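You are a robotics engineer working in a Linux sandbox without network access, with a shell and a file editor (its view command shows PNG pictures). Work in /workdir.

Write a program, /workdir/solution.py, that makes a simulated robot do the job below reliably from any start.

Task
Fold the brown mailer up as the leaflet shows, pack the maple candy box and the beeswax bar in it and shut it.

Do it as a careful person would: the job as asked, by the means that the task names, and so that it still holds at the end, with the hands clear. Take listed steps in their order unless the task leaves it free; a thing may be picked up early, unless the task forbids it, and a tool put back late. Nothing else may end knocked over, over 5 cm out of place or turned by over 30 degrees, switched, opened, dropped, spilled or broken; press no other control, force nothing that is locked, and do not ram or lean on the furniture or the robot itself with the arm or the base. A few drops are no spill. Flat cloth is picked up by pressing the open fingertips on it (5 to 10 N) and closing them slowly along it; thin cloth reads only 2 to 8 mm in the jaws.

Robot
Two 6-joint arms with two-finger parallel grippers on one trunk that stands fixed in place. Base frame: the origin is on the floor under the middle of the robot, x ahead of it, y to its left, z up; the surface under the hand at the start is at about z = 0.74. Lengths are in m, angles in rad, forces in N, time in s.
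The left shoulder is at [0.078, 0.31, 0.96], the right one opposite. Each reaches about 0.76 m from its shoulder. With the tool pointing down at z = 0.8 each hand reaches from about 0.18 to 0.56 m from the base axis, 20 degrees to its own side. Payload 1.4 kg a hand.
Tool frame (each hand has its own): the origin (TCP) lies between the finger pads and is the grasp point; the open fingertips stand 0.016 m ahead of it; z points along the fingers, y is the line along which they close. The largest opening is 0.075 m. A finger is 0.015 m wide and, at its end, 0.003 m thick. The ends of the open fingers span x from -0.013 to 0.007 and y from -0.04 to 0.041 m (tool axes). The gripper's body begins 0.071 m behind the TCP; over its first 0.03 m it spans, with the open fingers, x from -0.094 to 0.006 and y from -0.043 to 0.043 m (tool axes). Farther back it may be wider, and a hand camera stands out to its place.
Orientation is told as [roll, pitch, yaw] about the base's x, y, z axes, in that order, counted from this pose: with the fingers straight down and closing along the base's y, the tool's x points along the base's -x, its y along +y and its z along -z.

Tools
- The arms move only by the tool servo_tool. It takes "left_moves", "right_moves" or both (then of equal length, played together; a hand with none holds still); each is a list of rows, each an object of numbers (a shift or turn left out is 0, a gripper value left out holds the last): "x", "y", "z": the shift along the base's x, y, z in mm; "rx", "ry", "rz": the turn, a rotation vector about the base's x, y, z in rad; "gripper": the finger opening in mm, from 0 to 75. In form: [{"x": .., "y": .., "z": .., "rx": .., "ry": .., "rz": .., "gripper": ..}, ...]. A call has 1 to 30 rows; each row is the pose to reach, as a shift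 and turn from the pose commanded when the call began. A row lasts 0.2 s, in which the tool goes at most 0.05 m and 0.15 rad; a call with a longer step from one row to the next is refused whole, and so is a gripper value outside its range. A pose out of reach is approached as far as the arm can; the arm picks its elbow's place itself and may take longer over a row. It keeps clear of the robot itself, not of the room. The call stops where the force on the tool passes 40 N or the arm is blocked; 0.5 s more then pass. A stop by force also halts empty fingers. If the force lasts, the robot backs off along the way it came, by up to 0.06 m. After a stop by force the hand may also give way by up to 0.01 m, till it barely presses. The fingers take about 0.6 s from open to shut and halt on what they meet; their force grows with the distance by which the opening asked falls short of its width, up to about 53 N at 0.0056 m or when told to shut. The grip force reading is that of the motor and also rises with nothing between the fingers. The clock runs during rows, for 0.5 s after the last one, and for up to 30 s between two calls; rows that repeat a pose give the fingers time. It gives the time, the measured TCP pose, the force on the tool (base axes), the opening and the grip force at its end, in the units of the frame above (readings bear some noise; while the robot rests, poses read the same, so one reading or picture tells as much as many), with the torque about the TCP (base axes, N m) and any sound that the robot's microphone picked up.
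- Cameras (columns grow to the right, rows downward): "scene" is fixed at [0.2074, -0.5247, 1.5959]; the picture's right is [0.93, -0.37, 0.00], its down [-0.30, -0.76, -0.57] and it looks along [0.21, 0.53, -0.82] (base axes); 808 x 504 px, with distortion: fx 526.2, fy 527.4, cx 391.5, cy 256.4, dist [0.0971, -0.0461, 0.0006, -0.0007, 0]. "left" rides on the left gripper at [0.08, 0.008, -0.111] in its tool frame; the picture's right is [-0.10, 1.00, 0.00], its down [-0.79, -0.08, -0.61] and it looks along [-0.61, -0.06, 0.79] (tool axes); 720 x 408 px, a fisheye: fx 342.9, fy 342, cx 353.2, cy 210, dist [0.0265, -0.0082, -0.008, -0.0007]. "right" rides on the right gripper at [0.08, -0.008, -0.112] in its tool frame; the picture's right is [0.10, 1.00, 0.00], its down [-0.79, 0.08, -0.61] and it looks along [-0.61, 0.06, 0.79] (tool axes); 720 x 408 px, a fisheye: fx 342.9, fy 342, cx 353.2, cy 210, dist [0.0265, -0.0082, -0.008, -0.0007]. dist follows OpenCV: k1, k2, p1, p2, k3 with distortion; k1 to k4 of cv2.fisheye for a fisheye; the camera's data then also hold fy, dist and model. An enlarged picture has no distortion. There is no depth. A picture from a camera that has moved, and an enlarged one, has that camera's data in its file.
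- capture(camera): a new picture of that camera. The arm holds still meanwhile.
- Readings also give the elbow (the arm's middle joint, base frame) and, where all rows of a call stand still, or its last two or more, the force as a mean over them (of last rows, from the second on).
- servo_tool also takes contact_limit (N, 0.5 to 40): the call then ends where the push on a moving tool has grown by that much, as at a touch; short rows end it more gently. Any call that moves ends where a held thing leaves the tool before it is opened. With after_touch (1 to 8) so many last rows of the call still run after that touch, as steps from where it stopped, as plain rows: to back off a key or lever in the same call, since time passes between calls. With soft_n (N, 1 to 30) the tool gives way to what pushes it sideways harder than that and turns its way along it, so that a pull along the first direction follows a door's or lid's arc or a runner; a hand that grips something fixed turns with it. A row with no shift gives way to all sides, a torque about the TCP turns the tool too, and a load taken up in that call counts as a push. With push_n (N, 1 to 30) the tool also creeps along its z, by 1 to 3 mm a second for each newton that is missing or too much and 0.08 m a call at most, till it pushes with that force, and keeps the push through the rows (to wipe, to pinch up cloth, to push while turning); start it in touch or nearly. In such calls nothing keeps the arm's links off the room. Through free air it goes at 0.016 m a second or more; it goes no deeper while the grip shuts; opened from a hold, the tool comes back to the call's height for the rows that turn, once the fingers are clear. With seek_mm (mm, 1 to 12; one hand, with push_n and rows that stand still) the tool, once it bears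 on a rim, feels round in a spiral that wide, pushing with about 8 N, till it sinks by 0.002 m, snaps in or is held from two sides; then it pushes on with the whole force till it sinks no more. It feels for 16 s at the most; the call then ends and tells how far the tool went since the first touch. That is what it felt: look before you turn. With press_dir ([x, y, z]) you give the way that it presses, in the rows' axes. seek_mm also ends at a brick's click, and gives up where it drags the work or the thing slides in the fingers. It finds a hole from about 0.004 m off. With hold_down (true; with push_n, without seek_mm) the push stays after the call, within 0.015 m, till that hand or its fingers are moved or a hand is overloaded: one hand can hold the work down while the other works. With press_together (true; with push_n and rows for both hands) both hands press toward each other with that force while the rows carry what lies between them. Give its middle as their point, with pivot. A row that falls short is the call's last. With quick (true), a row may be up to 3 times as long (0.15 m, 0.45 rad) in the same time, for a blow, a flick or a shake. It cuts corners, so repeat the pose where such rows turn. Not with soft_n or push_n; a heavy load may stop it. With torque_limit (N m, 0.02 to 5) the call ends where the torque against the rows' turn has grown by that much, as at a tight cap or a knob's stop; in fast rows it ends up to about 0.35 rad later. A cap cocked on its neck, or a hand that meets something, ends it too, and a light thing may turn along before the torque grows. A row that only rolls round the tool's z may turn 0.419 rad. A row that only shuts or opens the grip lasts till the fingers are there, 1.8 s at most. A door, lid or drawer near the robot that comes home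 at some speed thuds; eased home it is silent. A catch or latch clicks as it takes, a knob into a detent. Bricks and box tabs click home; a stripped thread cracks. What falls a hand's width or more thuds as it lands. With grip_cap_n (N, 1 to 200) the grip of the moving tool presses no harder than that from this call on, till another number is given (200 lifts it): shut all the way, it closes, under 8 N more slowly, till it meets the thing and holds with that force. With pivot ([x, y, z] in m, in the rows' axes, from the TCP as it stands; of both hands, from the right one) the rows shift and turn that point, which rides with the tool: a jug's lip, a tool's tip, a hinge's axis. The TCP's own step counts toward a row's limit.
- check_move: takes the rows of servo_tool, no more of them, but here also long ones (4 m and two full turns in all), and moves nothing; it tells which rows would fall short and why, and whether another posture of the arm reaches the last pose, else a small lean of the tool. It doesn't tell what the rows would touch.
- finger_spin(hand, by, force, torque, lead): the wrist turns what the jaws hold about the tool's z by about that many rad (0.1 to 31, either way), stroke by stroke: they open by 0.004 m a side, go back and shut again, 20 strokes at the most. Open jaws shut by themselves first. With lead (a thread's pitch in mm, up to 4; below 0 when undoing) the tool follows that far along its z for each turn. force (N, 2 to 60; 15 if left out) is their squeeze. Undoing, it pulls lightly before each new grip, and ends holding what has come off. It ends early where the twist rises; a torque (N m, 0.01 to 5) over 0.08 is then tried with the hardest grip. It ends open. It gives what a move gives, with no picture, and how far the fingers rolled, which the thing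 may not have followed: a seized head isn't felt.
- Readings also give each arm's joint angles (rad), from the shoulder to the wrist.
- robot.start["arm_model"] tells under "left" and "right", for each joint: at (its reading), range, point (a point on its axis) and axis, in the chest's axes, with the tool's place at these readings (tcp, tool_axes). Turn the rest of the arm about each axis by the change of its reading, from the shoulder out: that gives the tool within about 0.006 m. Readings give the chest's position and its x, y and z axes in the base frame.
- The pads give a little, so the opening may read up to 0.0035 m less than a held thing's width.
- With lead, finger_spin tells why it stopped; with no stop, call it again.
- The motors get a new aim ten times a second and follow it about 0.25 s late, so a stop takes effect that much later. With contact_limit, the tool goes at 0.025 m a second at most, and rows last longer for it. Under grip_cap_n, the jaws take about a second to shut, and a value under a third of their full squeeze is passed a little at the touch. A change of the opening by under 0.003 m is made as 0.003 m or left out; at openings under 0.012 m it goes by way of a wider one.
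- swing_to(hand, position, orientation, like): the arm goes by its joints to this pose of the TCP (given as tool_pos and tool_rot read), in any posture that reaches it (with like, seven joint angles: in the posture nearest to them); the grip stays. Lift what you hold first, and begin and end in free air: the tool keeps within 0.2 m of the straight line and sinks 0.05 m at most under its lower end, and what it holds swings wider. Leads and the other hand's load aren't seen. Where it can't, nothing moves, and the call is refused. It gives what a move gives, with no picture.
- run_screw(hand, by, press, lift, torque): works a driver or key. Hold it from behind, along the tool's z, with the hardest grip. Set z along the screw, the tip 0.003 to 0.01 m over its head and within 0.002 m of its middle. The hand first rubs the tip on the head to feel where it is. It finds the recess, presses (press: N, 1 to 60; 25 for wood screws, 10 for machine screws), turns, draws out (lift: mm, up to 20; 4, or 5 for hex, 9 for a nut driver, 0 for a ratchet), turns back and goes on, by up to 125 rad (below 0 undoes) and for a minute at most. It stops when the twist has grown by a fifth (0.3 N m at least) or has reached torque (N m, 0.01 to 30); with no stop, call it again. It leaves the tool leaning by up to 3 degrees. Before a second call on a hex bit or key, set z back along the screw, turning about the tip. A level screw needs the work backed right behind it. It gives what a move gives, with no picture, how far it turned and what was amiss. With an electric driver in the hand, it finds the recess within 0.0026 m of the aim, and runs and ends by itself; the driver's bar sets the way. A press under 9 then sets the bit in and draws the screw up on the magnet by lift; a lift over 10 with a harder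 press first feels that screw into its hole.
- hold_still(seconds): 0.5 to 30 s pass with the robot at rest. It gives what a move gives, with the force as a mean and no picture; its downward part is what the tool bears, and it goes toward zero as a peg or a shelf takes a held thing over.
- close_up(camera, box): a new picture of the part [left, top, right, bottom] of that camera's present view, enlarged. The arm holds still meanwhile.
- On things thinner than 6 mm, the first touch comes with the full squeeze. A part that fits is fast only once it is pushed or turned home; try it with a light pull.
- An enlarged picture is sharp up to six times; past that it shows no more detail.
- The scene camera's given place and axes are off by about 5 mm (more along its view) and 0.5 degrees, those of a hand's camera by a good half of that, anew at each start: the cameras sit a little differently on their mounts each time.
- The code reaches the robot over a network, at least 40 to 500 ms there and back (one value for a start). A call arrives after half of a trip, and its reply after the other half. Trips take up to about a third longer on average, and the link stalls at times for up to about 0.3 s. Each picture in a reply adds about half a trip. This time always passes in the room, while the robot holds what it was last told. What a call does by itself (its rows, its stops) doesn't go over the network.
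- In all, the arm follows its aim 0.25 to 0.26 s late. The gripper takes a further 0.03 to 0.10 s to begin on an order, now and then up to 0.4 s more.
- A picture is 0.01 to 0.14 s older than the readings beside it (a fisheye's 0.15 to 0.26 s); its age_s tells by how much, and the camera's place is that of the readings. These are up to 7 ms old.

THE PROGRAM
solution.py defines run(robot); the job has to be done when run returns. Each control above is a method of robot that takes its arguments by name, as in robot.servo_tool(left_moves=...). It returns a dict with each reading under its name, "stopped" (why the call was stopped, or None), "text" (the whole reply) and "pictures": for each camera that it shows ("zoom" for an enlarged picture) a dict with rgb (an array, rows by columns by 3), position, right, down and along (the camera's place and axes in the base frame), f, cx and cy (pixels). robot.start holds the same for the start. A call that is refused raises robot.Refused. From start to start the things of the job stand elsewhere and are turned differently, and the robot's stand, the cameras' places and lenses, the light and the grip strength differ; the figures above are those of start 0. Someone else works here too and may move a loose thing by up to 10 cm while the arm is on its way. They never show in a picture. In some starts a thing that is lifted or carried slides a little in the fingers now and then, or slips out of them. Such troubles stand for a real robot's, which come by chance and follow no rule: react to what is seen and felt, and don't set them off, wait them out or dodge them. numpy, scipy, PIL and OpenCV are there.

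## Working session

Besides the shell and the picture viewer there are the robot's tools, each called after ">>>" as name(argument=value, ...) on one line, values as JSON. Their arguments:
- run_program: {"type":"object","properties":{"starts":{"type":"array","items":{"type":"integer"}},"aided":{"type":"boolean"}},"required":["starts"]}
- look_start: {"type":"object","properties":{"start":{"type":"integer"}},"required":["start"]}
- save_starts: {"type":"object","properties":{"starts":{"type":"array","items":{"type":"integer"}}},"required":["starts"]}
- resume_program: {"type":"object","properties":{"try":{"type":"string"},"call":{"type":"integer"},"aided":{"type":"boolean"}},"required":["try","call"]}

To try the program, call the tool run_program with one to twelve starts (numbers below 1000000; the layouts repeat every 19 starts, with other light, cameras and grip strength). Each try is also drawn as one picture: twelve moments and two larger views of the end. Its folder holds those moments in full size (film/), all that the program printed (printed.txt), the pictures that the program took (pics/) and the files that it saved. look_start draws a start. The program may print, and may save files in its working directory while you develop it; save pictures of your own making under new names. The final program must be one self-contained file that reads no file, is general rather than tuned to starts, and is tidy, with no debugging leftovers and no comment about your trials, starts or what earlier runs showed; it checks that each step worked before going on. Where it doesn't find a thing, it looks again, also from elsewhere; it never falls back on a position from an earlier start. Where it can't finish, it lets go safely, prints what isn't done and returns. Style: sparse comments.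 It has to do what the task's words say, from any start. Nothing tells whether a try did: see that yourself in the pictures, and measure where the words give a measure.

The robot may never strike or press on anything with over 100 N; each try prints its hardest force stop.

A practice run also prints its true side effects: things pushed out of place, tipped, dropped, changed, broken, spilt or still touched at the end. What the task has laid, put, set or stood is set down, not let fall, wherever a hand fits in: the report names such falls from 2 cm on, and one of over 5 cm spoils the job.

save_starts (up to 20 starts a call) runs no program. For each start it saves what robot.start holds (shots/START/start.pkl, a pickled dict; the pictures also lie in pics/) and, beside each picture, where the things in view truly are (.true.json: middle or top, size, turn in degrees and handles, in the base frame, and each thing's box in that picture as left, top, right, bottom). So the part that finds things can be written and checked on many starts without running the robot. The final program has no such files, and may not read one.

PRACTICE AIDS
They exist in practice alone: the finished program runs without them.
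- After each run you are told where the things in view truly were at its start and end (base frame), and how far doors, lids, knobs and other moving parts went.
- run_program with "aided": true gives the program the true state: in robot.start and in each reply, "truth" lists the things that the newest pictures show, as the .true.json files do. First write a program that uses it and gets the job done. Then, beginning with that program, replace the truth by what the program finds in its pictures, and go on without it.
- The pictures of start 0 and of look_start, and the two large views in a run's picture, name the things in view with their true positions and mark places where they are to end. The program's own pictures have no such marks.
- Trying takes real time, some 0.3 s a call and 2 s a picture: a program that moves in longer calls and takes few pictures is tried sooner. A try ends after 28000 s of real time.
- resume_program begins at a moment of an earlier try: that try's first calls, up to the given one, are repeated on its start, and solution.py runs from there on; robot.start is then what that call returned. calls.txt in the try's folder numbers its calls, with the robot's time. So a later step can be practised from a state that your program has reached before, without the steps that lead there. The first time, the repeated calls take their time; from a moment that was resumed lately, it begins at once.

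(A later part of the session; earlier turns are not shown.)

View /workdir/dev/a.png

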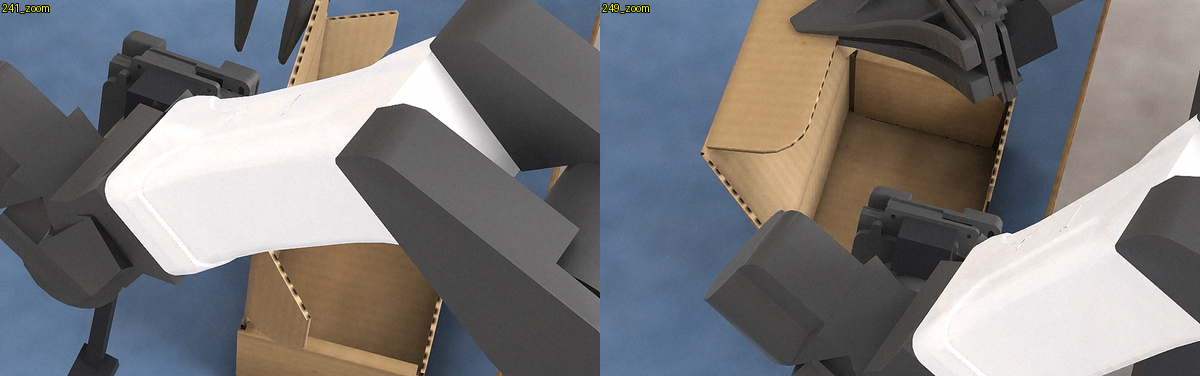

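```bash
cd /workdir && ls && wc -l src/* dev/*.py && cat src/a_core.py src/b_motion.py
```

```text
dev
pics
runs
shots
solution.py
src
start0
   187 src/a_core.py
   185 src/b_motion.py
   137 src/c_vision.py
    58 src/d_job.py
    33 dev/base.py
    18 dev/cal1.py
    54 dev/cal2.py
    20 dev/cam.py
    41 dev/dry.py
    24 dev/e1.py
    22 dev/e2.py
    34 dev/e3.py
    21 dev/e4.py
    19 dev/e5.py
    46 dev/e6.py
    23 dev/e7.py
    31 dev/e8.py
    36 dev/e9.py
    76 dev/flat.py
    45 dev/geo0.py
    78 dev/harness.py
    16 dev/id.py
    33 dev/k1.py
    10 dev/k2.py
    10 dev/k3.py
    98 dev/lib0.py
    56 dev/lib1.py
     8 dev/mk.py
    16 dev/mont.py
    89 dev/plan.py
     7 dev/t.py
    23 dev/tr.py
    22 dev/tr2.py
    57 dev/x1.py
    14 dev/x2.py
    19 dev/x3.py
    22 dev/y0.py
    22 dev/y1.py
    55 dev/y2.py
    52 dev/y3.py
    24 dev/y4.py
    31 dev/y5.py
    18 dev/z1.py
  1890 total
"""Folds the mailer, packs the candy box and the beeswax bar, and shuts the lid.

Lengths are in mm and hinge angles in degrees. The mailer's frame has its origin on the table under
the middle of its base, u from the front wall toward the lid, v to the left and z up.
"""
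import re

import cv2
import numpy as np
from scipy.ndimage import map_coordinates
from scipy.optimize import least_squares
from scipy.spatial.transform import Rotation

TABLE = 740.0
CARD = 2.8
TIP = 16.0
DOWN = np.diag([-1.0, 1.0, -1.0])
UP = np.array([0.0, 0.0, 1.0])
LEFT, RIGHT = 1, -1


class Trouble(Exception):
    """A step did not work."""


def turn(vector):
    return cv2.Rodrigues(np.asarray(vector, float))[0]


def turn_of(R):
    return Rotation.from_matrix(R).as_rotvec()


def Rx(deg):
    return turn([np.radians(deg), 0, 0])


def Ry(deg):
    return turn([0, np.radians(deg), 0])


def Rz(deg):
    return turn([0, 0, np.radians(deg)])


def cos(deg):
    return np.cos(np.radians(deg))


def sin(deg):
    return np.sin(np.radians(deg))


def norm(v):
    return np.linalg.norm(v, axis=-1)


# ---------------------------------------------------------------- the arms' geometry

JOINT_RANGE = np.array([[-2.58, -1.54, 0.03, -1.54, 0.03, -2.06], [2.58, 2.06, 3.05, 1.54, 3.11, 2.06]])
AXES = np.array([[0, 0, 1], [0, 1, 0], [0, 1, 0], [0, 1, 0], [0, 0, -1], [1, 0, 0]], float)
LINKS = np.array([[20, 0, 0], [0, 0, 264], [245, 0, 60], [74, 0, 0], [0, 0, 0], [182.3, 0, -44]], float)
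FLANGE = np.array([[0.0, 0, 1], [0, 1, 0], [-1, 0, 0]])
RAISED = np.array([0, 0, np.pi / 2, 0, np.pi / 2, 0])


def forward(side, q):
    """Fingertip, tool axes, and each joint's point and axis."""
    p, R, points, axes = np.array([60.0, 300 * side, 960]), np.eye(3), [], []
    for axis, link, angle in zip(AXES, LINKS, q - RAISED):
        points.append(p)
        axes.append(R @ axis)
        R = R @ turn(axis * angle)
        p = p + R @ link
    return p, R @ FLANGE, np.array(points), np.array(axes)


def inverse(side, p, R):
    """Joint angles for a fingertip pose, and the margin to their limits (negative: out of reach)."""
    R = R @ FLANGE.T
    x, y, z = p - R @ LINKS[5] - [60, 300 * side, 960]
    azimuth = np.arctan2(y, x)
    R = turn([0, 0, -azimuth]) @ R
    pitch = np.arctan2(-R[2, 0], R[0, 0])
    x, z = np.hypot(x, y) - 20 - 74 * np.cos(pitch), z + 74 * np.sin(pitch)
    upper, fore = 264, np.hypot(245, 60)
    stretch = (x * x + z * z - upper ** 2 - fore ** 2) / (2 * upper * fore)
    bend = np.arccos(np.clip(stretch, -1, 1))
    shoulder = np.arctan2(x, z) - np.arctan2(fore * np.sin(bend), upper + fore * np.cos(bend))
    elbow = bend + np.arctan2(60, 245)
    q = np.array([azimuth, shoulder, elbow, pitch - shoulder - elbow + np.pi / 2,
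                  np.arccos(np.clip(R[1, 0], -1, 1)), np.arctan2(-R[1, 2], R[1, 1])])
    margin = min((q - JOINT_RANGE[0]).min(), (JOINT_RANGE[1] - q).min(), 1 - stretch)
    return np.clip(q, *JOINT_RANGE), margin


def arm_balls(side, q, gap):
    """The arm as spheres: rows of x, y, z and radius."""
    p, R, joints, axes = forward(side, q)
    hand = [(x, s * (gap / 2 + r), z, r) for s in (-1, 1)
            for z, back, r in ((-3, -5, 2), (-12, -13, 3), (-24, -24, 4), (-38, -36, 7), (-54, -56, 10))
            for x in np.linspace(back + r, 6.5 - r, 4)]
    hand += [(x, y, -80, 16) for x in (-10, -32, -55, -78) for y in (-30, 0, 30)]
    hand += [(-44, 0, z, 30) for z in (-115, -140, -165, -185)] + [(-85, 0, -112, 16)]
    hand += [(x, 6 * side, -140, 8) for x in (0, 20, 40, 60)] + [(88, 8 * side, -137, 16)]
    hand = np.array(hand, float)
    links = [(*(joints[4] - axes[4] * d), 33) for d in (30, 55)]
    links += [(*(joints[i] + (joints[i + 1] - joints[i]) * t), 40) for i in (1, 2) for t in np.linspace(0.3, 1, 6)]
    return np.r_[np.c_[p + hand[:, :3] @ R.T, hand[:, 3]], links]


def chest_room(balls):
    x, z, radius = balls[:-12, [0, 2, 3]].T
    return (np.hypot(np.maximum(x - 180, 0), np.maximum(np.abs(z - 868) - 25, 0)) - radius).min()


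def room_between(a, b):
    return (norm(a[:, None, :3] - b[None, :, :3]) - a[:, None, 3] - b[None, :, 3]).min()


# ---------------------------------------------------------------- the mailer's geometry

def mirrored(half):
    return half + [(u, -v) for u, v in half[::-1] if v]


def blank():
    """Each panel's parent, a point on its hinge, its direction from the hinge, and its flat outline."""
    panels = {
        'base': (None, (0, 0), (1, 0), mirrored([(-54, 88.3), (54, 88.3)])),
        'front': ('base', (-54, 0), (-1, 0), mirrored([(-107, 0), (-110, 7), (-117, 10), (-117, 85), (-54, 85)])),
        'back': ('base', (54, 0), (1, 0), mirrored([(54, 85), (117.1, 85)])),
        'lid': ('back', (117.1, 0), (1, 0), mirrored([(117.1, 77), (221.6, 77)])),
        'tuck': ('lid', (221.6, 0), (1, 0), mirrored([(221.6, 72.4), (257, 72.4), (266, 70.5), (273, 66),
                                                      (277.4, 59.3), (279.2, 51)]))}
    ear = [(57.7, 85), (57.7, 130.7), (61.8, 134.7), (99, 134.7), (113.7, 110), (115.2, 85)]
    flaps = {
        'front ear': ('front', 85, [(-u, v) for u, v in ear[::-1]]),
        'back ear': ('back', 85, ear),
        'wing': ('lid', 77, [(120.5, 77), (121.5, 86), (124.5, 93), (131, 103.7), (141.2, 114.2),
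                             (154.2, 124.2), (165.2, 130.9), (196.5, 130.9), (215.7, 77)]),
        'outer': ('base', 88.3, [(-55.7, 88.3), (-55.7, 151.3), (55.7, 151.3), (55.7, 88.3)]),
        'top': ('outer', 151.3, [(-52, 151.3), (-52, 158.2), (52, 158.2), (52, 151.3)]),
        'inner': ('top', 158.2, [(-51.8, 158.2), (-48.6, 218.9), (-40.3, 218.9), (-37, 221.7), (-20.5, 221.7),
                                 (-17, 218.9), (17, 218.9), (20.5, 221.7), (37, 221.7), (40.3, 218.9),
                                 (48.6, 218.9), (51.8, 158.2)])}
    for side in (LEFT, RIGHT):
        for name, (parent, hinge, outline) in flaps.items():
            panels[name, side] = (parent if parent in panels else (parent, side), (0, side * hinge), (0, side),
                                  [(u, side * v) for u, v in outline[::side]])
    return {name: (parent, np.array([*hinge, CARD / 2]), np.array([*out, 0.0]), np.array(outline, float))
            for name, (parent, hinge, out, outline) in panels.items()}


PANELS = blank()


class Mailer:
    """Where the mailer lies and how far each hinge is folded."""

    def __init__(self, values):
        self.values = {'z': 0.0, **{name: 0.0 for name in PANELS}, **values}
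        self.origin = np.array([self['x'], self['y'], TABLE + self['z']])
        self.R = Rz(self['yaw'])

    def __getitem__(self, key):
        return self.values[key]

    def changed(self, values):
        return Mailer({**self.values, **values})

    def world(self, p):
        return self.origin + np.asarray(p, float) @ self.R.T

    def local(self, p):
        return (p - self.origin) @ self.R

    def frames(self):
        """For each panel, R and t that take its flat coordinates to the base frame."""
        frames = {None: (self.R, self.origin)}
        for name, (parent, hinge, out, _) in PANELS.items():
            R, t = frames[parent]
            folded = R @ turn(np.radians(self[name]) * np.array([out[1], -out[0], 0]))
            frames[name] = folded, t + (R - folded) @ hinge
        del frames[None]
        return frames


# ---------------------------------------------------------------- moving the arms

STIFFNESS = np.array([80, 80, 80, 10, 10, 10.0])
DEADBAND = np.array([5.5, 7.7, 2, 12, 9.5, 11]) * 1e-3
DEADBAND_PER_LOAD = np.array([0, 1.7, 2.5, 5, 18, 0]) * 1e-3
SAG = np.array([0, 0.37, 0.47, 0, 5, 0]) * 1e-3
GIVE = np.array([0.05, 0.05, 0.03, 0.27, 0.2, 0.15])
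PLAY = np.array([0.12, 0, 0, 0.13, 0.15, 0.06])
WEIGHTS = (np.arange(6)[:, None] <= [1, 2, 3, 5]) * [14.4, 9.6, 8.5, 6.9]
USUAL_TRIM = np.array([0] * 10 + [-0.85] + [0] * 6)
TRIM_SPREAD = np.array([0.8, 0.5, 0.5, 3, 3, 3, 15, 8, 5, 0.3, 0.2, 2.5, 2.5, 2.5, 0.3, 0.3, 0.3])


class Aim:
    """A pose of the point between the fingertips, the opening, the force to press with, and mm a row."""

    back = 0

    def __init__(self, p, R, gap, force=(0, 0, 0), pace=35, back=0):
        self.p, self.R, self.gap, self.pace = np.array(p, float), R, gap, pace
        self.force, self.back = np.array(force, float), back

    def toward(self, other, t):
        return Aim(self.p + (other.p - self.p) * t, turn(turn_of(other.R @ self.R.T) * t) @ self.R,
                   self.gap + (other.gap - self.gap) * t, self.force + (other.force - self.force) * t,
                   back=max(self.back, other.back))

    def steps_to(self, other, length, angle):
        return max(norm(other.p - self.p) / length, norm(turn_of(other.R @ self.R.T)) / angle,
                   norm(other.force - self.force) / 4, abs(other.gap - self.gap) / 25)

    def shifted(self, by=(0, 0, 0), gap=None, force=(0, 0, 0), pace=35):
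        return Aim(self.p + by, self.R, self.gap if gap is None else gap, force, pace)

    def turned(self, pivot, R):
        return Aim(pivot + R @ (self.p - pivot), R @ self.R, self.gap, R @ self.force, self.pace)

    def row(self, start):
        shift = self.p - start.p - (self.R - start.R)[:, 2] * TIP
        values = np.r_[shift, turn_of(self.R @ start.R.T), np.clip(self.gap, 0, 75)]
        return dict(zip(('x', 'y', 'z', 'rx', 'ry', 'rz', 'gripper'), map(float, values)))


class Arm:
    """One arm. Its trim holds what the motors' readings miss: six joint offsets, a shift of the hand,
    a tilt of the arm's foot, and a shift and turn of the camera on its mount."""

    def __init__(self, side, start):
        self.side, self.name = side, 'left' if side == LEFT else 'right'
        self.trim = USUAL_TRIM.copy()
        model = start['arm_model'][self.name]
        R = Rotation.from_matrix(np.array(model['tool_axes']).T).as_matrix()
        self.sent = Aim((np.array(model['tcp']) + start['chest position']) * 1000 + R[:, 2] * TIP, R, 75)
        self.read(start)
        self.take_over(self.sent)
        view = View(start['pictures'][self.name])
        self.mount = (view.p - self.reading.p) @ self.reading.R, self.reading.R.T @ view.R

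    def read(self, reply):
        R = Rotation.from_euler('xyz', reply[self.name + '_tool_rot']).as_matrix() @ DOWN
        self.gap = reply[self.name + '_finger_gap'] * 1000
        self.reading = Aim(np.array(reply[self.name + '_tool_pos']) * 1000 + R[:, 2] * TIP, R, self.gap)
        self.motors = inverse(self.side, self.reading.p, R)[0]
        self.torque = STIFFNESS * (inverse(self.side, self.sent.p, self.sent.R)[0] - self.motors)
        self.q = self.motors + self.error(self.motors, self.torque, self.trim)
        self.p, self.R = forward(self.side, self.q)[:2]
        self.force = np.array(reply[self.name + '_wrist_force'])

    def weight(self, q):
        """The torque that gravity puts on each joint."""
        p, R, joints, axes = forward(self.side, q)
        centres = np.array([joints[1:3].mean(0), joints[2:4].mean(0), joints[4], p + R @ [-44, 0, -120]])
        levers = WEIGHTS @ centres - WEIGHTS.sum(1)[:, None] * joints
        return (np.cross(UP, levers) * axes).sum(1) / 1000

    def error(self, motors, torque, trim):
        """How far the joints truly stand from the motors."""
        p, _, joints, axes = forward(self.side, motors)
        jacobian = np.r_[np.cross(axes, p - joints).T, axes.T]
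        tilt = np.radians([*trim[9:11], 0])
        shift, lean = np.linalg.solve(jacobian, np.c_[[*trim[6:9], 0, 0, 0], [*np.cross(tilt, p - joints[0]), *tilt]]).T
        load = self.weight(motors) - torque
        return (np.radians(trim[:6] + GIVE * load + PLAY * np.tanh(load / 0.1))
                + shift / max(1, np.abs(shift).max() / 0.168) + lean)

    def motors_for(self, q, torque=0):
        motors = q
        for _ in range(3):
            motors = q - self.error(motors, torque, self.trim)
        return motors

    def camera(self, motors, torque, trim):
        p, R = forward(self.side, motors + self.error(motors, torque, trim))[:2]
        return p + R @ (self.mount[0] + trim[11:14]), R @ turn(np.radians(trim[14:])) @ self.mount[1]

    def balls(self, aim):
        return arm_balls(self.side, inverse(self.side, aim.p, aim.R)[0], aim.gap)

    def room(self, aim):
        """Roughly how many mm the aim stays off the joints' limits and the robot's chest."""
        q, margin = inverse(self.side, aim.p, aim.R)
        if margin < 0:
            return 200 * margin
        motors = q - self.error(q, 0, self.trim)
        margin = min(margin, (motors - JOINT_RANGE[0]).min(), (JOINT_RANGE[1] - motors).min())
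        return min(200 * margin, *(chest_room(arm_balls(self.side, angles, aim.gap)) for angles in (q, motors)))

    def take_over(self, commanded):
        self.sent, self.aim = commanded, Aim(self.p, self.R, commanded.gap)
        self.last_q, self.heading = self.q, np.zeros(6)

    def command(self, aim):
        """The pose to command so that soft, sticky joints come to the aim and press as it asks."""
        q = inverse(self.side, aim.p, aim.R)[0]
        self.heading = np.clip(self.heading + (q - self.last_q) / 0.002, -1, 1)
        self.last_q = q
        p, _, joints, axes = forward(self.side, q)
        weight = self.weight(q)
        lead = (DEADBAND + DEADBAND_PER_LOAD * np.abs(weight)) * self.heading - SAG * weight
        torque = np.cross(axes, p - aim.R[:, 2] * aim.back - joints) @ aim.force / 1000 + STIFFNESS * lead
        return Aim(*forward(self.side, self.motors_for(q, torque) + torque / STIFFNESS)[:2], aim.gap)


class Hands:
    def __init__(self, robot):
        self.robot = robot
        self.left, self.right = self.arms = [Arm(side, robot.start) for side in (LEFT, RIGHT)]

    def other(self, arm):
        return self.right if arm is self.left else self.left

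    def read(self, reply):
        self.reply = reply
        for arm in self.arms:
            arm.read(reply)

    def wait(self, seconds):
        self.read(self.robot.hold_still(seconds=seconds))

    def settle(self, arm):
        """A stop leaves the commanded pose unknown by a little; this sets it anew, in free air."""
        self.read(self.robot.swing_to(
            hand=arm.name, position=((arm.sent.p - arm.sent.R[:, 2] * TIP) / 1000).tolist(),
            orientation=Rotation.from_matrix(arm.sent.R @ DOWN).as_euler('xyz').tolist()))

    def go(self, arm, *aims, **options):
        self.move({arm: aims}, **options)

    def move(self, paths, rest=0, carrying=False, **options):
        """Takes each arm through its aims."""
        commands = []
        for leg in range(max(map(len, paths.values()))):
            goals = {arm: aims[min(leg, len(aims) - 1)] for arm, aims in paths.items()}
            count = int(max(arm.aim.steps_to(goal, goal.pace, 0.125) for arm, goal in goals.items()) - 1e-6) + 1
            commands += [[arm.command(arm.aim.toward(goals[arm], (i + 1) / count)) if arm in goals else arm.sent
                          for arm in self.arms] for i in range(count)]
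            for arm in goals:
                arm.aim = goals[arm]
        commands, moving = commands + commands[-1:] * rest, list(paths)
        while commands:
            rows = [[arm.sent for arm in self.arms]]
            for command in commands:
                pairs = list(zip(rows[-1], command))
                parts = int(max(a.steps_to(b, 46, 0.145) for a, b in pairs) - 1e-6) + 1
                rows += [[a.toward(b, (k + 1) / parts) for a, b in pairs] for k in range(parts)]
            rows, commands = rows[1:31], rows[31:]
            self.send(moving, rows, **options)
            if self.reply['stopped'] or 'out of reach' in self.reply['text']:
                slid, moving = re.search(r'stopped in row (\d+).*held thing left', self.reply['text']), self.arms
                for arm in self.arms:
                    arm.sent = arm.reading.shifted(gap=arm.sent.gap)
                    if carrying or not slid:
                        arm.take_over(arm.sent)
                if carrying or not slid:
                    raise Trouble('an arm was stopped')
                commands = rows[int(slid[1]):] + commands or rows[-1:]
                options.pop('grip_cap_n', None)

    def send(self, moving, rows, **options):
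        for arm, commands in zip(self.arms, zip(*rows)):
            if arm in moving:
                options[arm.name + '_moves'] = [command.row(arm.sent) for command in commands]
                arm.sent = commands[-1]
        self.read(self.robot.servo_tool(**options))
```

```bash
cd /workdir && cat src/c_vision.py src/d_job.py dev/harness.py dev/base.py
```

```text
# ---------------------------------------------------------------- seeing

class View:
    """A picture and its camera."""

    def __init__(self, picture, pose=None):
        self.lens = picture
        self.p, self.R = pose or (np.array(picture['position']) * 1000, Rotation.from_matrix(
            np.c_[picture['right'], picture['down'], picture['along']]).as_matrix())
        self.rgb = cv2.GaussianBlur(picture['rgb'].astype(np.float32), (0, 0), 0.7)
        red, _, blue = np.moveaxis(self.rgb, 2, 0)
        self.warmth = (red - blue) / (red + blue + 10)
        card = (self.warmth > 0.12) & (self.warmth < 0.4)
        self.blueness = blue - red * (np.median(blue[card] / red[card]) if card.any() else 0.6)

    def pixels(self, points, pose=None):
        p, R = pose or (self.p, self.R)
        x, y, z = np.moveaxis((points - p) @ R, -1, 0)
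        k = self.lens.get('dist', [0] * 4)
        if self.lens.get('model') == 'fisheye':
            r = np.hypot(x, y) + 1e-9
            angle = np.minimum(np.arctan2(r, z), 1.45)
            gain = angle * np.polyval([*k[::-1], 1], angle ** 2) / r
            x, y = x * gain, y * gain
        else:
            x, y = x / z, y / z
            r2 = np.minimum(x * x + y * y, 1.2)
            gain = 1 + k[0] * r2 + k[1] * r2 ** 2 + 2 * k[2] * y + 2 * k[3] * x
            x, y = x * gain + k[3] * r2, y * gain + k[2] * r2
        f = self.lens['f']
        return np.stack([x * f + self.lens['cx'], y * self.lens.get('fy', f) + self.lens['cy']], -1)


def sample(image, pixels):
    return map_coordinates(image, [pixels[..., 1], pixels[..., 0]], order=1)


def rim(step=3):
    """Points round each panel in flat coordinates: the panel's number, the point, and the way out of the panel."""
    rows = []
    for number, (_, _, _, outline) in enumerate(PANELS.values()):
        for a, b in zip(outline, np.roll(outline, -1, 0)):
            count, along = max(1, round(norm(b - a) / step)), (b - a) / norm(b - a)
            rows += [(number, *(a + (b - a) * (i + 0.5) / count), CARD / 2, -along[1], along[0], 0) for i in range(count)]
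    rows = np.array(rows)
    return rows[:, 0].astype(int), rows[:, 1:4], rows[:, 4:]


RIM_PANEL, RIM, RIM_OUT = rim()


def placed(mailer, panel, points):
    R, t = map(np.array, zip(*mailer.frames().values()))
    return np.einsum('nij,...nj->...ni', R[panel], points) + t[panel]


def match_edges(mailer, view, reach):
    """Where the mailer's outline meets the blue table top near where it is expected."""
    half = UP * CARD / 2
    middle, along, out, over, under = view.pixels(placed(mailer, RIM_PANEL, np.array(
        [RIM, RIM + np.cross(RIM_OUT, UP), RIM + RIM_OUT, RIM + half, RIM - half])))
    normal = (along - middle)[:, ::-1] * [1, -1]
    normal *= (np.sign(((out - middle) * normal).sum(1)) / (norm(normal) + 1e-9))[:, None]
    upper = (((over - under) * normal).sum(1) > 0)[:, None]
    edge = np.where(upper, over, under)
    cover = np.zeros(view.warmth.shape, np.uint8)
    for number in range(len(PANELS)):
        for face in (over, under):
            cv2.fillPoly(cover, [np.round(face[RIM_PANEL == number]).astype(np.int32)], 1)
    free = np.flatnonzero(sample(cover, edge + normal * 3) + sample(cover, edge + normal * 7) == 0)
    steps = np.arange(-reach - 3, reach + 3.1, 0.5)
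    line = edge[free, None] + steps[:, None] * normal[free, None]
    warmth, blueness = sample(view.warmth, line), sample(view.blueness, line)
    level = (blueness[:, :-13] + blueness[:, 13:]) / 2
    before, after = level - blueness[:, 6:-7], level - blueness[:, 7:-6]
    crossing = (warmth[:, :-13] > 0.08) & (warmth[:, 13:] < -0.1) & (before > 0) & (after <= 0)
    offsets = np.where(crossing, steps[6:-7] + 0.5 * before / (np.abs(before - after) + 1e-9), 1e3)
    offset = offsets[np.arange(len(free)), np.abs(offsets).argmin(1)]
    found, offset = free[offset < 1e3], offset[offset < 1e3]
    return (RIM_PANEL[found], (RIM + np.where(upper, half, -half))[found],
            edge[found] + normal[found] * offset[:, None], normal[found])


def fit(mailer, views, spread, slack=(0.7, 0.12), reaches=(20, 12, 7, 4, 3)):
    """Moves the values named in spread, and each camera within its slack, till the outline fits the pictures.

    Returns the mailer and the number of outline points that fit; the views are corrected in place."""
    poses = [(view.p, view.R) for view in views]
    scale = np.r_[list(spread.values()), np.tile(np.repeat(slack, 3), len(views))]

    def unpack(x):
        x = x * scale
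        changed = mailer.changed({key: mailer[key] + dx for key, dx in zip(spread, x)})
        return changed, [(p + dx[:3], turn(np.radians(dx[3:])) @ R)
                         for (p, R), dx in zip(poses, x[len(spread):].reshape(-1, 6))]

    def misses(x):
        changed, cameras = unpack(x)
        return np.concatenate([((view.pixels(placed(changed, panel, points), camera) - pixels) * normal).sum(1)
                               for view, camera, (panel, points, pixels, normal) in zip(views, cameras, matches)])

    x, fitted = np.zeros(len(scale)), mailer
    for reach in reaches:
        matches = [match_edges(fitted, view, reach) for view in views]
        r = misses(x)
        J = np.array([misses(x + e * 1e-3) - r for e in np.eye(len(x))]).T / 1e-3
        step = np.zeros(len(x))
        for _ in range(8):
            weight = 1 / np.hypot(1, (r + J @ step) * 8 / reach) / (reach / 3) ** 2
            step = -np.linalg.solve(J.T * weight @ J + np.eye(len(x)), J.T @ (weight * r) + x)
        x = x + step
        fitted, cameras = unpack(x)
        for view, camera in zip(views, cameras):
            view.p, view.R = camera
    return fitted, int((np.abs(misses(x)) < 0.8).sum())


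CELL = 4
GRID = np.stack([*np.meshgrid(np.arange(-100, 1000, CELL), np.arange(-700, 700, CELL), indexing='ij')], -1)
GRID = np.concatenate([GRID, np.full((*GRID.shape[:2], 1), TABLE)], -1)


def find_blank(view):
    """The flat blank's place, by sliding its shape over the table."""
    warmth = sample(view.warmth, view.pixels(GRID))
    card, blue = ((warmth > 0.08) & (warmth < 0.45)).astype(np.float32), (warmth < -0.1).astype(np.float32)
    results = []
    for yaw in range(-60, 61, 4):
        shape = np.zeros((161, 161), np.float32)
        for _, _, _, outline in PANELS.values():
            cv2.fillPoly(shape, [np.round((outline @ Rz(yaw)[:2, :2].T)[:, ::-1] / CELL + 80).astype(np.int32)], 1)
        margin = cv2.dilate(shape, np.ones((11, 11))) - shape
        score = cv2.filter2D(card - 3 * blue, -1, shape) + cv2.filter2D(2 * (blue - card), -1, margin)
        results.append((score.max(), *GRID[np.unravel_index(score.argmax(), score.shape)][:2], yaw))
    return Mailer(dict(zip(('x', 'y', 'yaw'), max(results)[1:])))


# ---------------------------------------------------------------- working with both hands

SURVEY = [(330, 200, 200, 0, 0, 45), (305, 140, 190, 10, -15, 0), (400, 250, 170, 0, 10, 100),
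          (450, 150, 90, 25, 15, 80), (340, 300, 110, 0, -5, 75), (290, 150, 75, 30, -15, 50),
          (330, 90, 90, 55, -10, 10), (350, 100, 130, 35, -10, -25), (400, 80, 70, 45, 10, 60),
          (310, 130, 70, 30, 0, 110), (380, 200, 70, 5, 10, 70), (350, 170, 150, 15, 0, 90)]


class Workplace(Hands):
    """The hands, and what is known of the things on the table."""

    def at(self, arm, u, v, z, out=0, near=0, spin=0, yaw=0, roll=0, gap=0, finger=0, force=(0, 0, 0), pace=35,
           back=0, m=None, panel='base'):
        """An aim in the mailer's frame, or riding on one of its panels, with v counted toward the arm's own side.

        The hand leans out to that side and near to the robot; finger picks the pad that goes to the point."""
        (axes, origin), side = (m or self.m).frames()[panel], arm.side
        R = axes @ Ry(-roll) @ Rz(yaw * side) @ Rx(-out * side) @ Ry(-near) @ Rz(-spin * side) @ DOWN
        return Aim(origin + axes @ [u, v * side, z] - R[:, 1] * side * finger * gap / 2, R, gap,
                   axes @ (np.array(force) * [1, side, 1]), pace, back)

    def view(self, arm):
        reply = self.robot.capture(camera=arm.name)
        return View(reply['pictures'][arm.name], arm.camera(arm.motors, arm.torque, arm.trim))

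    def calibrate(self):
        """Finds both arms' trims from pictures of the flat blank."""
        shots = []
        for number, posture in enumerate(SURVEY):
            middle = Mailer({'x': 0, 'y': 0.4 * self.m['y'] + (0, 70, -70)[number % 3], 'yaw': 0})
            self.move({arm: [self.at(arm, *posture, gap=75, m=middle)] for arm in self.arms}, rest=2)
            for arm in self.arms:
                view = self.view(arm)
                if fit(self.m, [view], {}, (25, 5), (50, 40, 30, 30, 20, 14, 10, 6, 3, 3))[1] > 150:
                    shots.append((arm, arm.motors, arm.torque, self.m.local(view.p), self.m.R.T @ view.R))

        def unpack(x):
            trims = dict(zip(self.arms, USUAL_TRIM + x[3:].reshape(2, -1) * TRIM_SPREAD))
            return trims, self.m.changed({k: self.m[k] + d for k, d in zip(('x', 'y', 'yaw'), x[:3] * [6, 6, 0.4])})

        def misses(x):
            trims, m = unpack(x)
            rows = [x]
            for arm, motors, torque, p_seen, R_seen in shots:
                p, R = arm.camera(motors, torque, trims[arm])
                rows += [(m.local(p + R[:, 2] * 150) - p_seen - R_seen[:, 2] * 150) / 0.7,
                         np.degrees(turn_of(m.R.T @ R @ R_seen.T)) / 0.12]
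            return np.concatenate(rows)

        solution = least_squares(misses, np.zeros(3 + 2 * len(USUAL_TRIM)), loss='soft_l1', f_scale=2, ftol=1e-3)
        trims, self.m = unpack(solution.x)
        print('cal', len(shots), np.sqrt(np.mean(solution.fun ** 2)), self.m.origin, self.m['yaw'])  #D
        for arm in self.arms:
            arm.trim = trims[arm]
            arm.read(self.reply)
            arm.take_over(arm.sent)

# ---- dev harness
import pickle, time, base64, traceback
np.set_printoptions(precision=1, suppress=True, linewidth=220)
TN={'front':'front wall','back':'back wall','lid':'lid','tuck':'tuck flap'}
for _s,_n in ((1,'left'),(-1,'right')):
    for _k,_t in (('front ear','front ear'),('back ear','back ear'),('outer','outer wall'),('top','wall top'),('inner','inner wall'),('wing','lid wing')): TN[_k,_s]=_n+' '+_t
def short(k): return k if isinstance(k,str) else 'RL'[k[1]>0]+''.join(w[0] for w in k[0].split())
class Proxy:
    def __init__(s,robot,n0=0):
        s.r=robot; s.start=robot.start; s.Refused=robot.Refused; s.n=n0; s.T={}; s.seen={}; s.log=[]; s.note(robot.start); s.time=robot.start['time']
    def note(s,r):
        if 'truth' in r: s.seen={t['name']:t for t in r['truth']}; s.T.update(s.seen)
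    def __getattr__(s,name):
        def f(**kw):
            r=getattr(s.r,name)(**kw); s.n+=1; s.note(r); s.time=r.get('time',s.time)
            if name in ('servo_tool','hold_still','swing_to'):
                extra=[l for l in r['text'].split('\n') if not l.startswith(('time','left_','right_','chest','left joints','right joints','stops so'))]
                extra=[l for l in extra if 'held thing left' not in l]
                if extra: print('   !!',s.n,extra)
            s.log.append((s.n,name,{k:v for k,v in r.items() if k!='pictures'}))
            return r
        return f
def true_mailer(job):
    T=job.robot.T; m=T['brown mailer']; S=job.robot.seen
    M=Mailer(dict(x=m['centre'][0]*1000,y=m['centre'][1]*1000,yaw=m['yaw']+90) | {k:T['brown mailer '+n]['now'] for k,n in TN.items() if 'brown mailer '+n in T})
    seen=[k for k,n in TN.items() if 'brown mailer '+n in S]; un=list({PANELS[k][0] for k in seen}-set(seen)-{'base'})+([] if 'brown mailer' in S else ['x','y','yaw'])
    if un and seen:
        def res(z):
            F=M.changed(dict(zip(un,z))).frames(); r=[(z-[M[k] for k in un])*.02]
            for k in seen:
                R,t=F[k]; _,h,o,_=PANELS[k]; ax=R@[o[1],-o[0],0]; s=S['brown mailer '+TN[k]]
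                r+=[np.cross(np.array(s['pivot'])*1000-R@h-t,ax),np.cross(s['axis'],ax)*60]
            return np.concatenate(r)
        M=M.changed(dict(zip(un,least_squares(res,[M[k]+.01 for k in un],diff_step=None,method='lm').x)))
        for k in un:
            if k in TN and 'brown mailer '+TN[k] in T: T['brown mailer '+TN[k]]['now']=M[k]
    return M
def say(job,tag,arm=None,finger=0):
    T=job.robot.T; m=T.get('brown mailer'); s=f'{job.robot.n:3d} {job.robot.time:5.0f}s {tag:10s}'
    if arm:
        S=np.array([1,arm.side,1]); s+=f' {arm.name[0]} {job.m.local(arm.p+arm.R[:,1]*arm.side*finger*arm.gap/2)*S} e{(arm.p-arm.aim.p)@job.m.R*S} F{arm.force@job.m.R*S} g{arm.gap:.0f}'
    if m:
        t=true_mailer(job); s+=f" | {t['x']:.0f},{t['y']:.0f},{m['centre'][2]*1000-741:.0f},{t['yaw']:.0f}d,t{m['tilt']} "+' '.join(f"{short(k)}={t[k]:.0f}"+('' if 'brown mailer '+n in job.robot.seen else '?') for k,n in TN.items() if abs(t[k]-LASTSAID.get(k,0))>1.4 or ('MARK' in tag and abs(t[k])>1.5)); LASTSAID.update({k:t[k] for k in TN if abs(t[k]-LASTSAID.get(k,0))>1.4})
    print(s)
def zoom(job,half=190,z=50):
    if 'right' not in job.scene: job.scene['right']=np.cross(job.scene['down'],job.scene['along'])
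    c=job.scene; d=(job.m.origin+[0,0,z])/1000-c['position']; z=d@c['along']
    x=d@c['right']/z*c['f']+c['cx']; y=d@c['down']/z*c['f']+c['cy']; w=half/1000/z*c['f']
    return job.robot.close_up(camera='scene',box=[int(max(0,x-w)),int(max(0,y-w*.62)),int(min(808,x+w)),int(min(504,y+w*.62))])
MARKS={}; LASTSAID={}
def plain(o):
    if isinstance(o,(Aim,Mailer,Arm)): return ('@'+type(o).__name__,plain(o.__dict__))
    if isinstance(o,dict): return {k:plain(v) for k,v in o.items() if k not in ('rgb','robot','reply') and not (k in ('left','right') and isinstance(v,Arm))}
    if isinstance(o,list): return [plain(v) for v in o]
    return o
def unplain(o):
    if isinstance(o,tuple) and len(o)==2 and isinstance(o[0],str) and o[0][0]=='@':
        x=object.__new__(globals()[o[0][1:]]); x.__dict__.update(unplain(o[1])); return x
    if isinstance(o,dict): return {k:unplain(v) for k,v in o.items()}
    if isinstance(o,list): return [unplain(v) for v in o]
    return o
def mark(job,name):
    MARKS[name]=(job.robot.n,pickle.dumps((plain(job.__dict__),job.robot.T))); say(job,'MARK '+name)
def run(robot):
    t0=time.time()
    if RESUME:
        d,T=pickle.loads(base64.b64decode(RESUME[2])); job=object.__new__(Job); job.__dict__.update(unplain(d)); job.robot=Proxy(robot,RESUME[1]); job.robot.T={**T,**job.robot.T}; job.left,job.right=job.arms
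    else:
        job=Job(Proxy(robot)); job.scene={k:v for k,v in robot.start['pictures']['scene'].items() if k!='rgb'}
    try:
        names=[f.__name__ for f in STEPS]
        for f in STEPS[names.index(RESUME[0])+1 if RESUME else 0:names.index(LAST)+1 if LAST else None]:
            f(job); mark(job,f.__name__)
    except Exception:
        print(traceback.format_exc()[-700:]); say(job,'failed')
    pickle.dump((MARKS,job.robot.log),open('log.pkl','wb'))
    print('real',round(time.time()-t0)); print(' '*2500)
DRY=False


class Job(Workplace):
    def __init__(self, robot):
        super().__init__(robot)
        self.gauge=(0,0,0,0,0)
        v=View(robot.start['pictures']['scene']); self.m=fit(find_blank(v),[v],dict(x=30,y=30,yaw=10))[0]
    def look(self,expect=None): self.true_look()
    def true_look(self):
        t=true_mailer(self); x0,y0,dx,dy,da=self.gauge; p=Rz(da)@(t.origin-[x0,y0,0])+[x0+dx,y0+dy,0]
        self.m=t.changed(dict(x=p[0],y=p[1],yaw=t['yaw']+da))
    def where(self, arm, finger=0):
        return self.m.local(arm.p+arm.R[:,1]*arm.side*finger*arm.gap/2)*[1,arm.side,1]
    def press(self, arm, u, v, force=22, yaw=0, gap=70, out=40, high=50):
        aim=self.at(arm,u,v,6,out=out,spin=90,yaw=yaw,gap=gap)
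        self.go(arm,aim.shifted(UP*high),aim.shifted(UP*12,pace=20),aim.shifted(-UP*1,pace=4),aim.shifted(-UP*1,force=-UP*force))
    def go(self, arm, *aims, step=None, **kw):
        for a in aims:
            a.pace=step or a.pace
        super().go(arm,*aims,**kw)
    def move(self, paths, **kw):
        for arm,aims in paths.items():
            o=self.other(arm); oa=paths.get(o,[o.aim])
            r=min((arm.room(a),i) for i,a in enumerate(aims)); b=min((room_between(arm.balls(a),o.balls(oa[min(i,len(oa)-1)])),i) for i,a in enumerate(aims))
            if r[0]<30 or b[0]<20: print(f'   tight {arm.name} room {r[0]:.0f}@{r[1]} arms {b[0]:.0f}@{b[1]}',inverse(arm.side,aims[r[1]].p,aims[r[1]].R)[0].round(2).tolist())
            if r[0]<0: raise Trouble('no room')
        super().move(paths,**kw)
        for a in paths: self.robot.log.append((self.robot.n,'track',dict(side=a.side,force=a.aim.force,heading=a.heading,lag=a.torque/STIFFNESS,motors=a.motors,err=a.q-a.last_q,e=a.p-a.aim.p)))
    def lift(self, arm, by=40):
        self.go(arm,arm.aim.shifted(),arm.aim.shifted(UP*by))
def cal(j):
    t=true_mailer(j); j.calibrate(); j.gauge=(t['x'],t['y'],j.m['x']-t['x'],j.m['y']-t['y'],j.m['yaw']-t['yaw']); print('gauge',np.array(j.gauge))
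```

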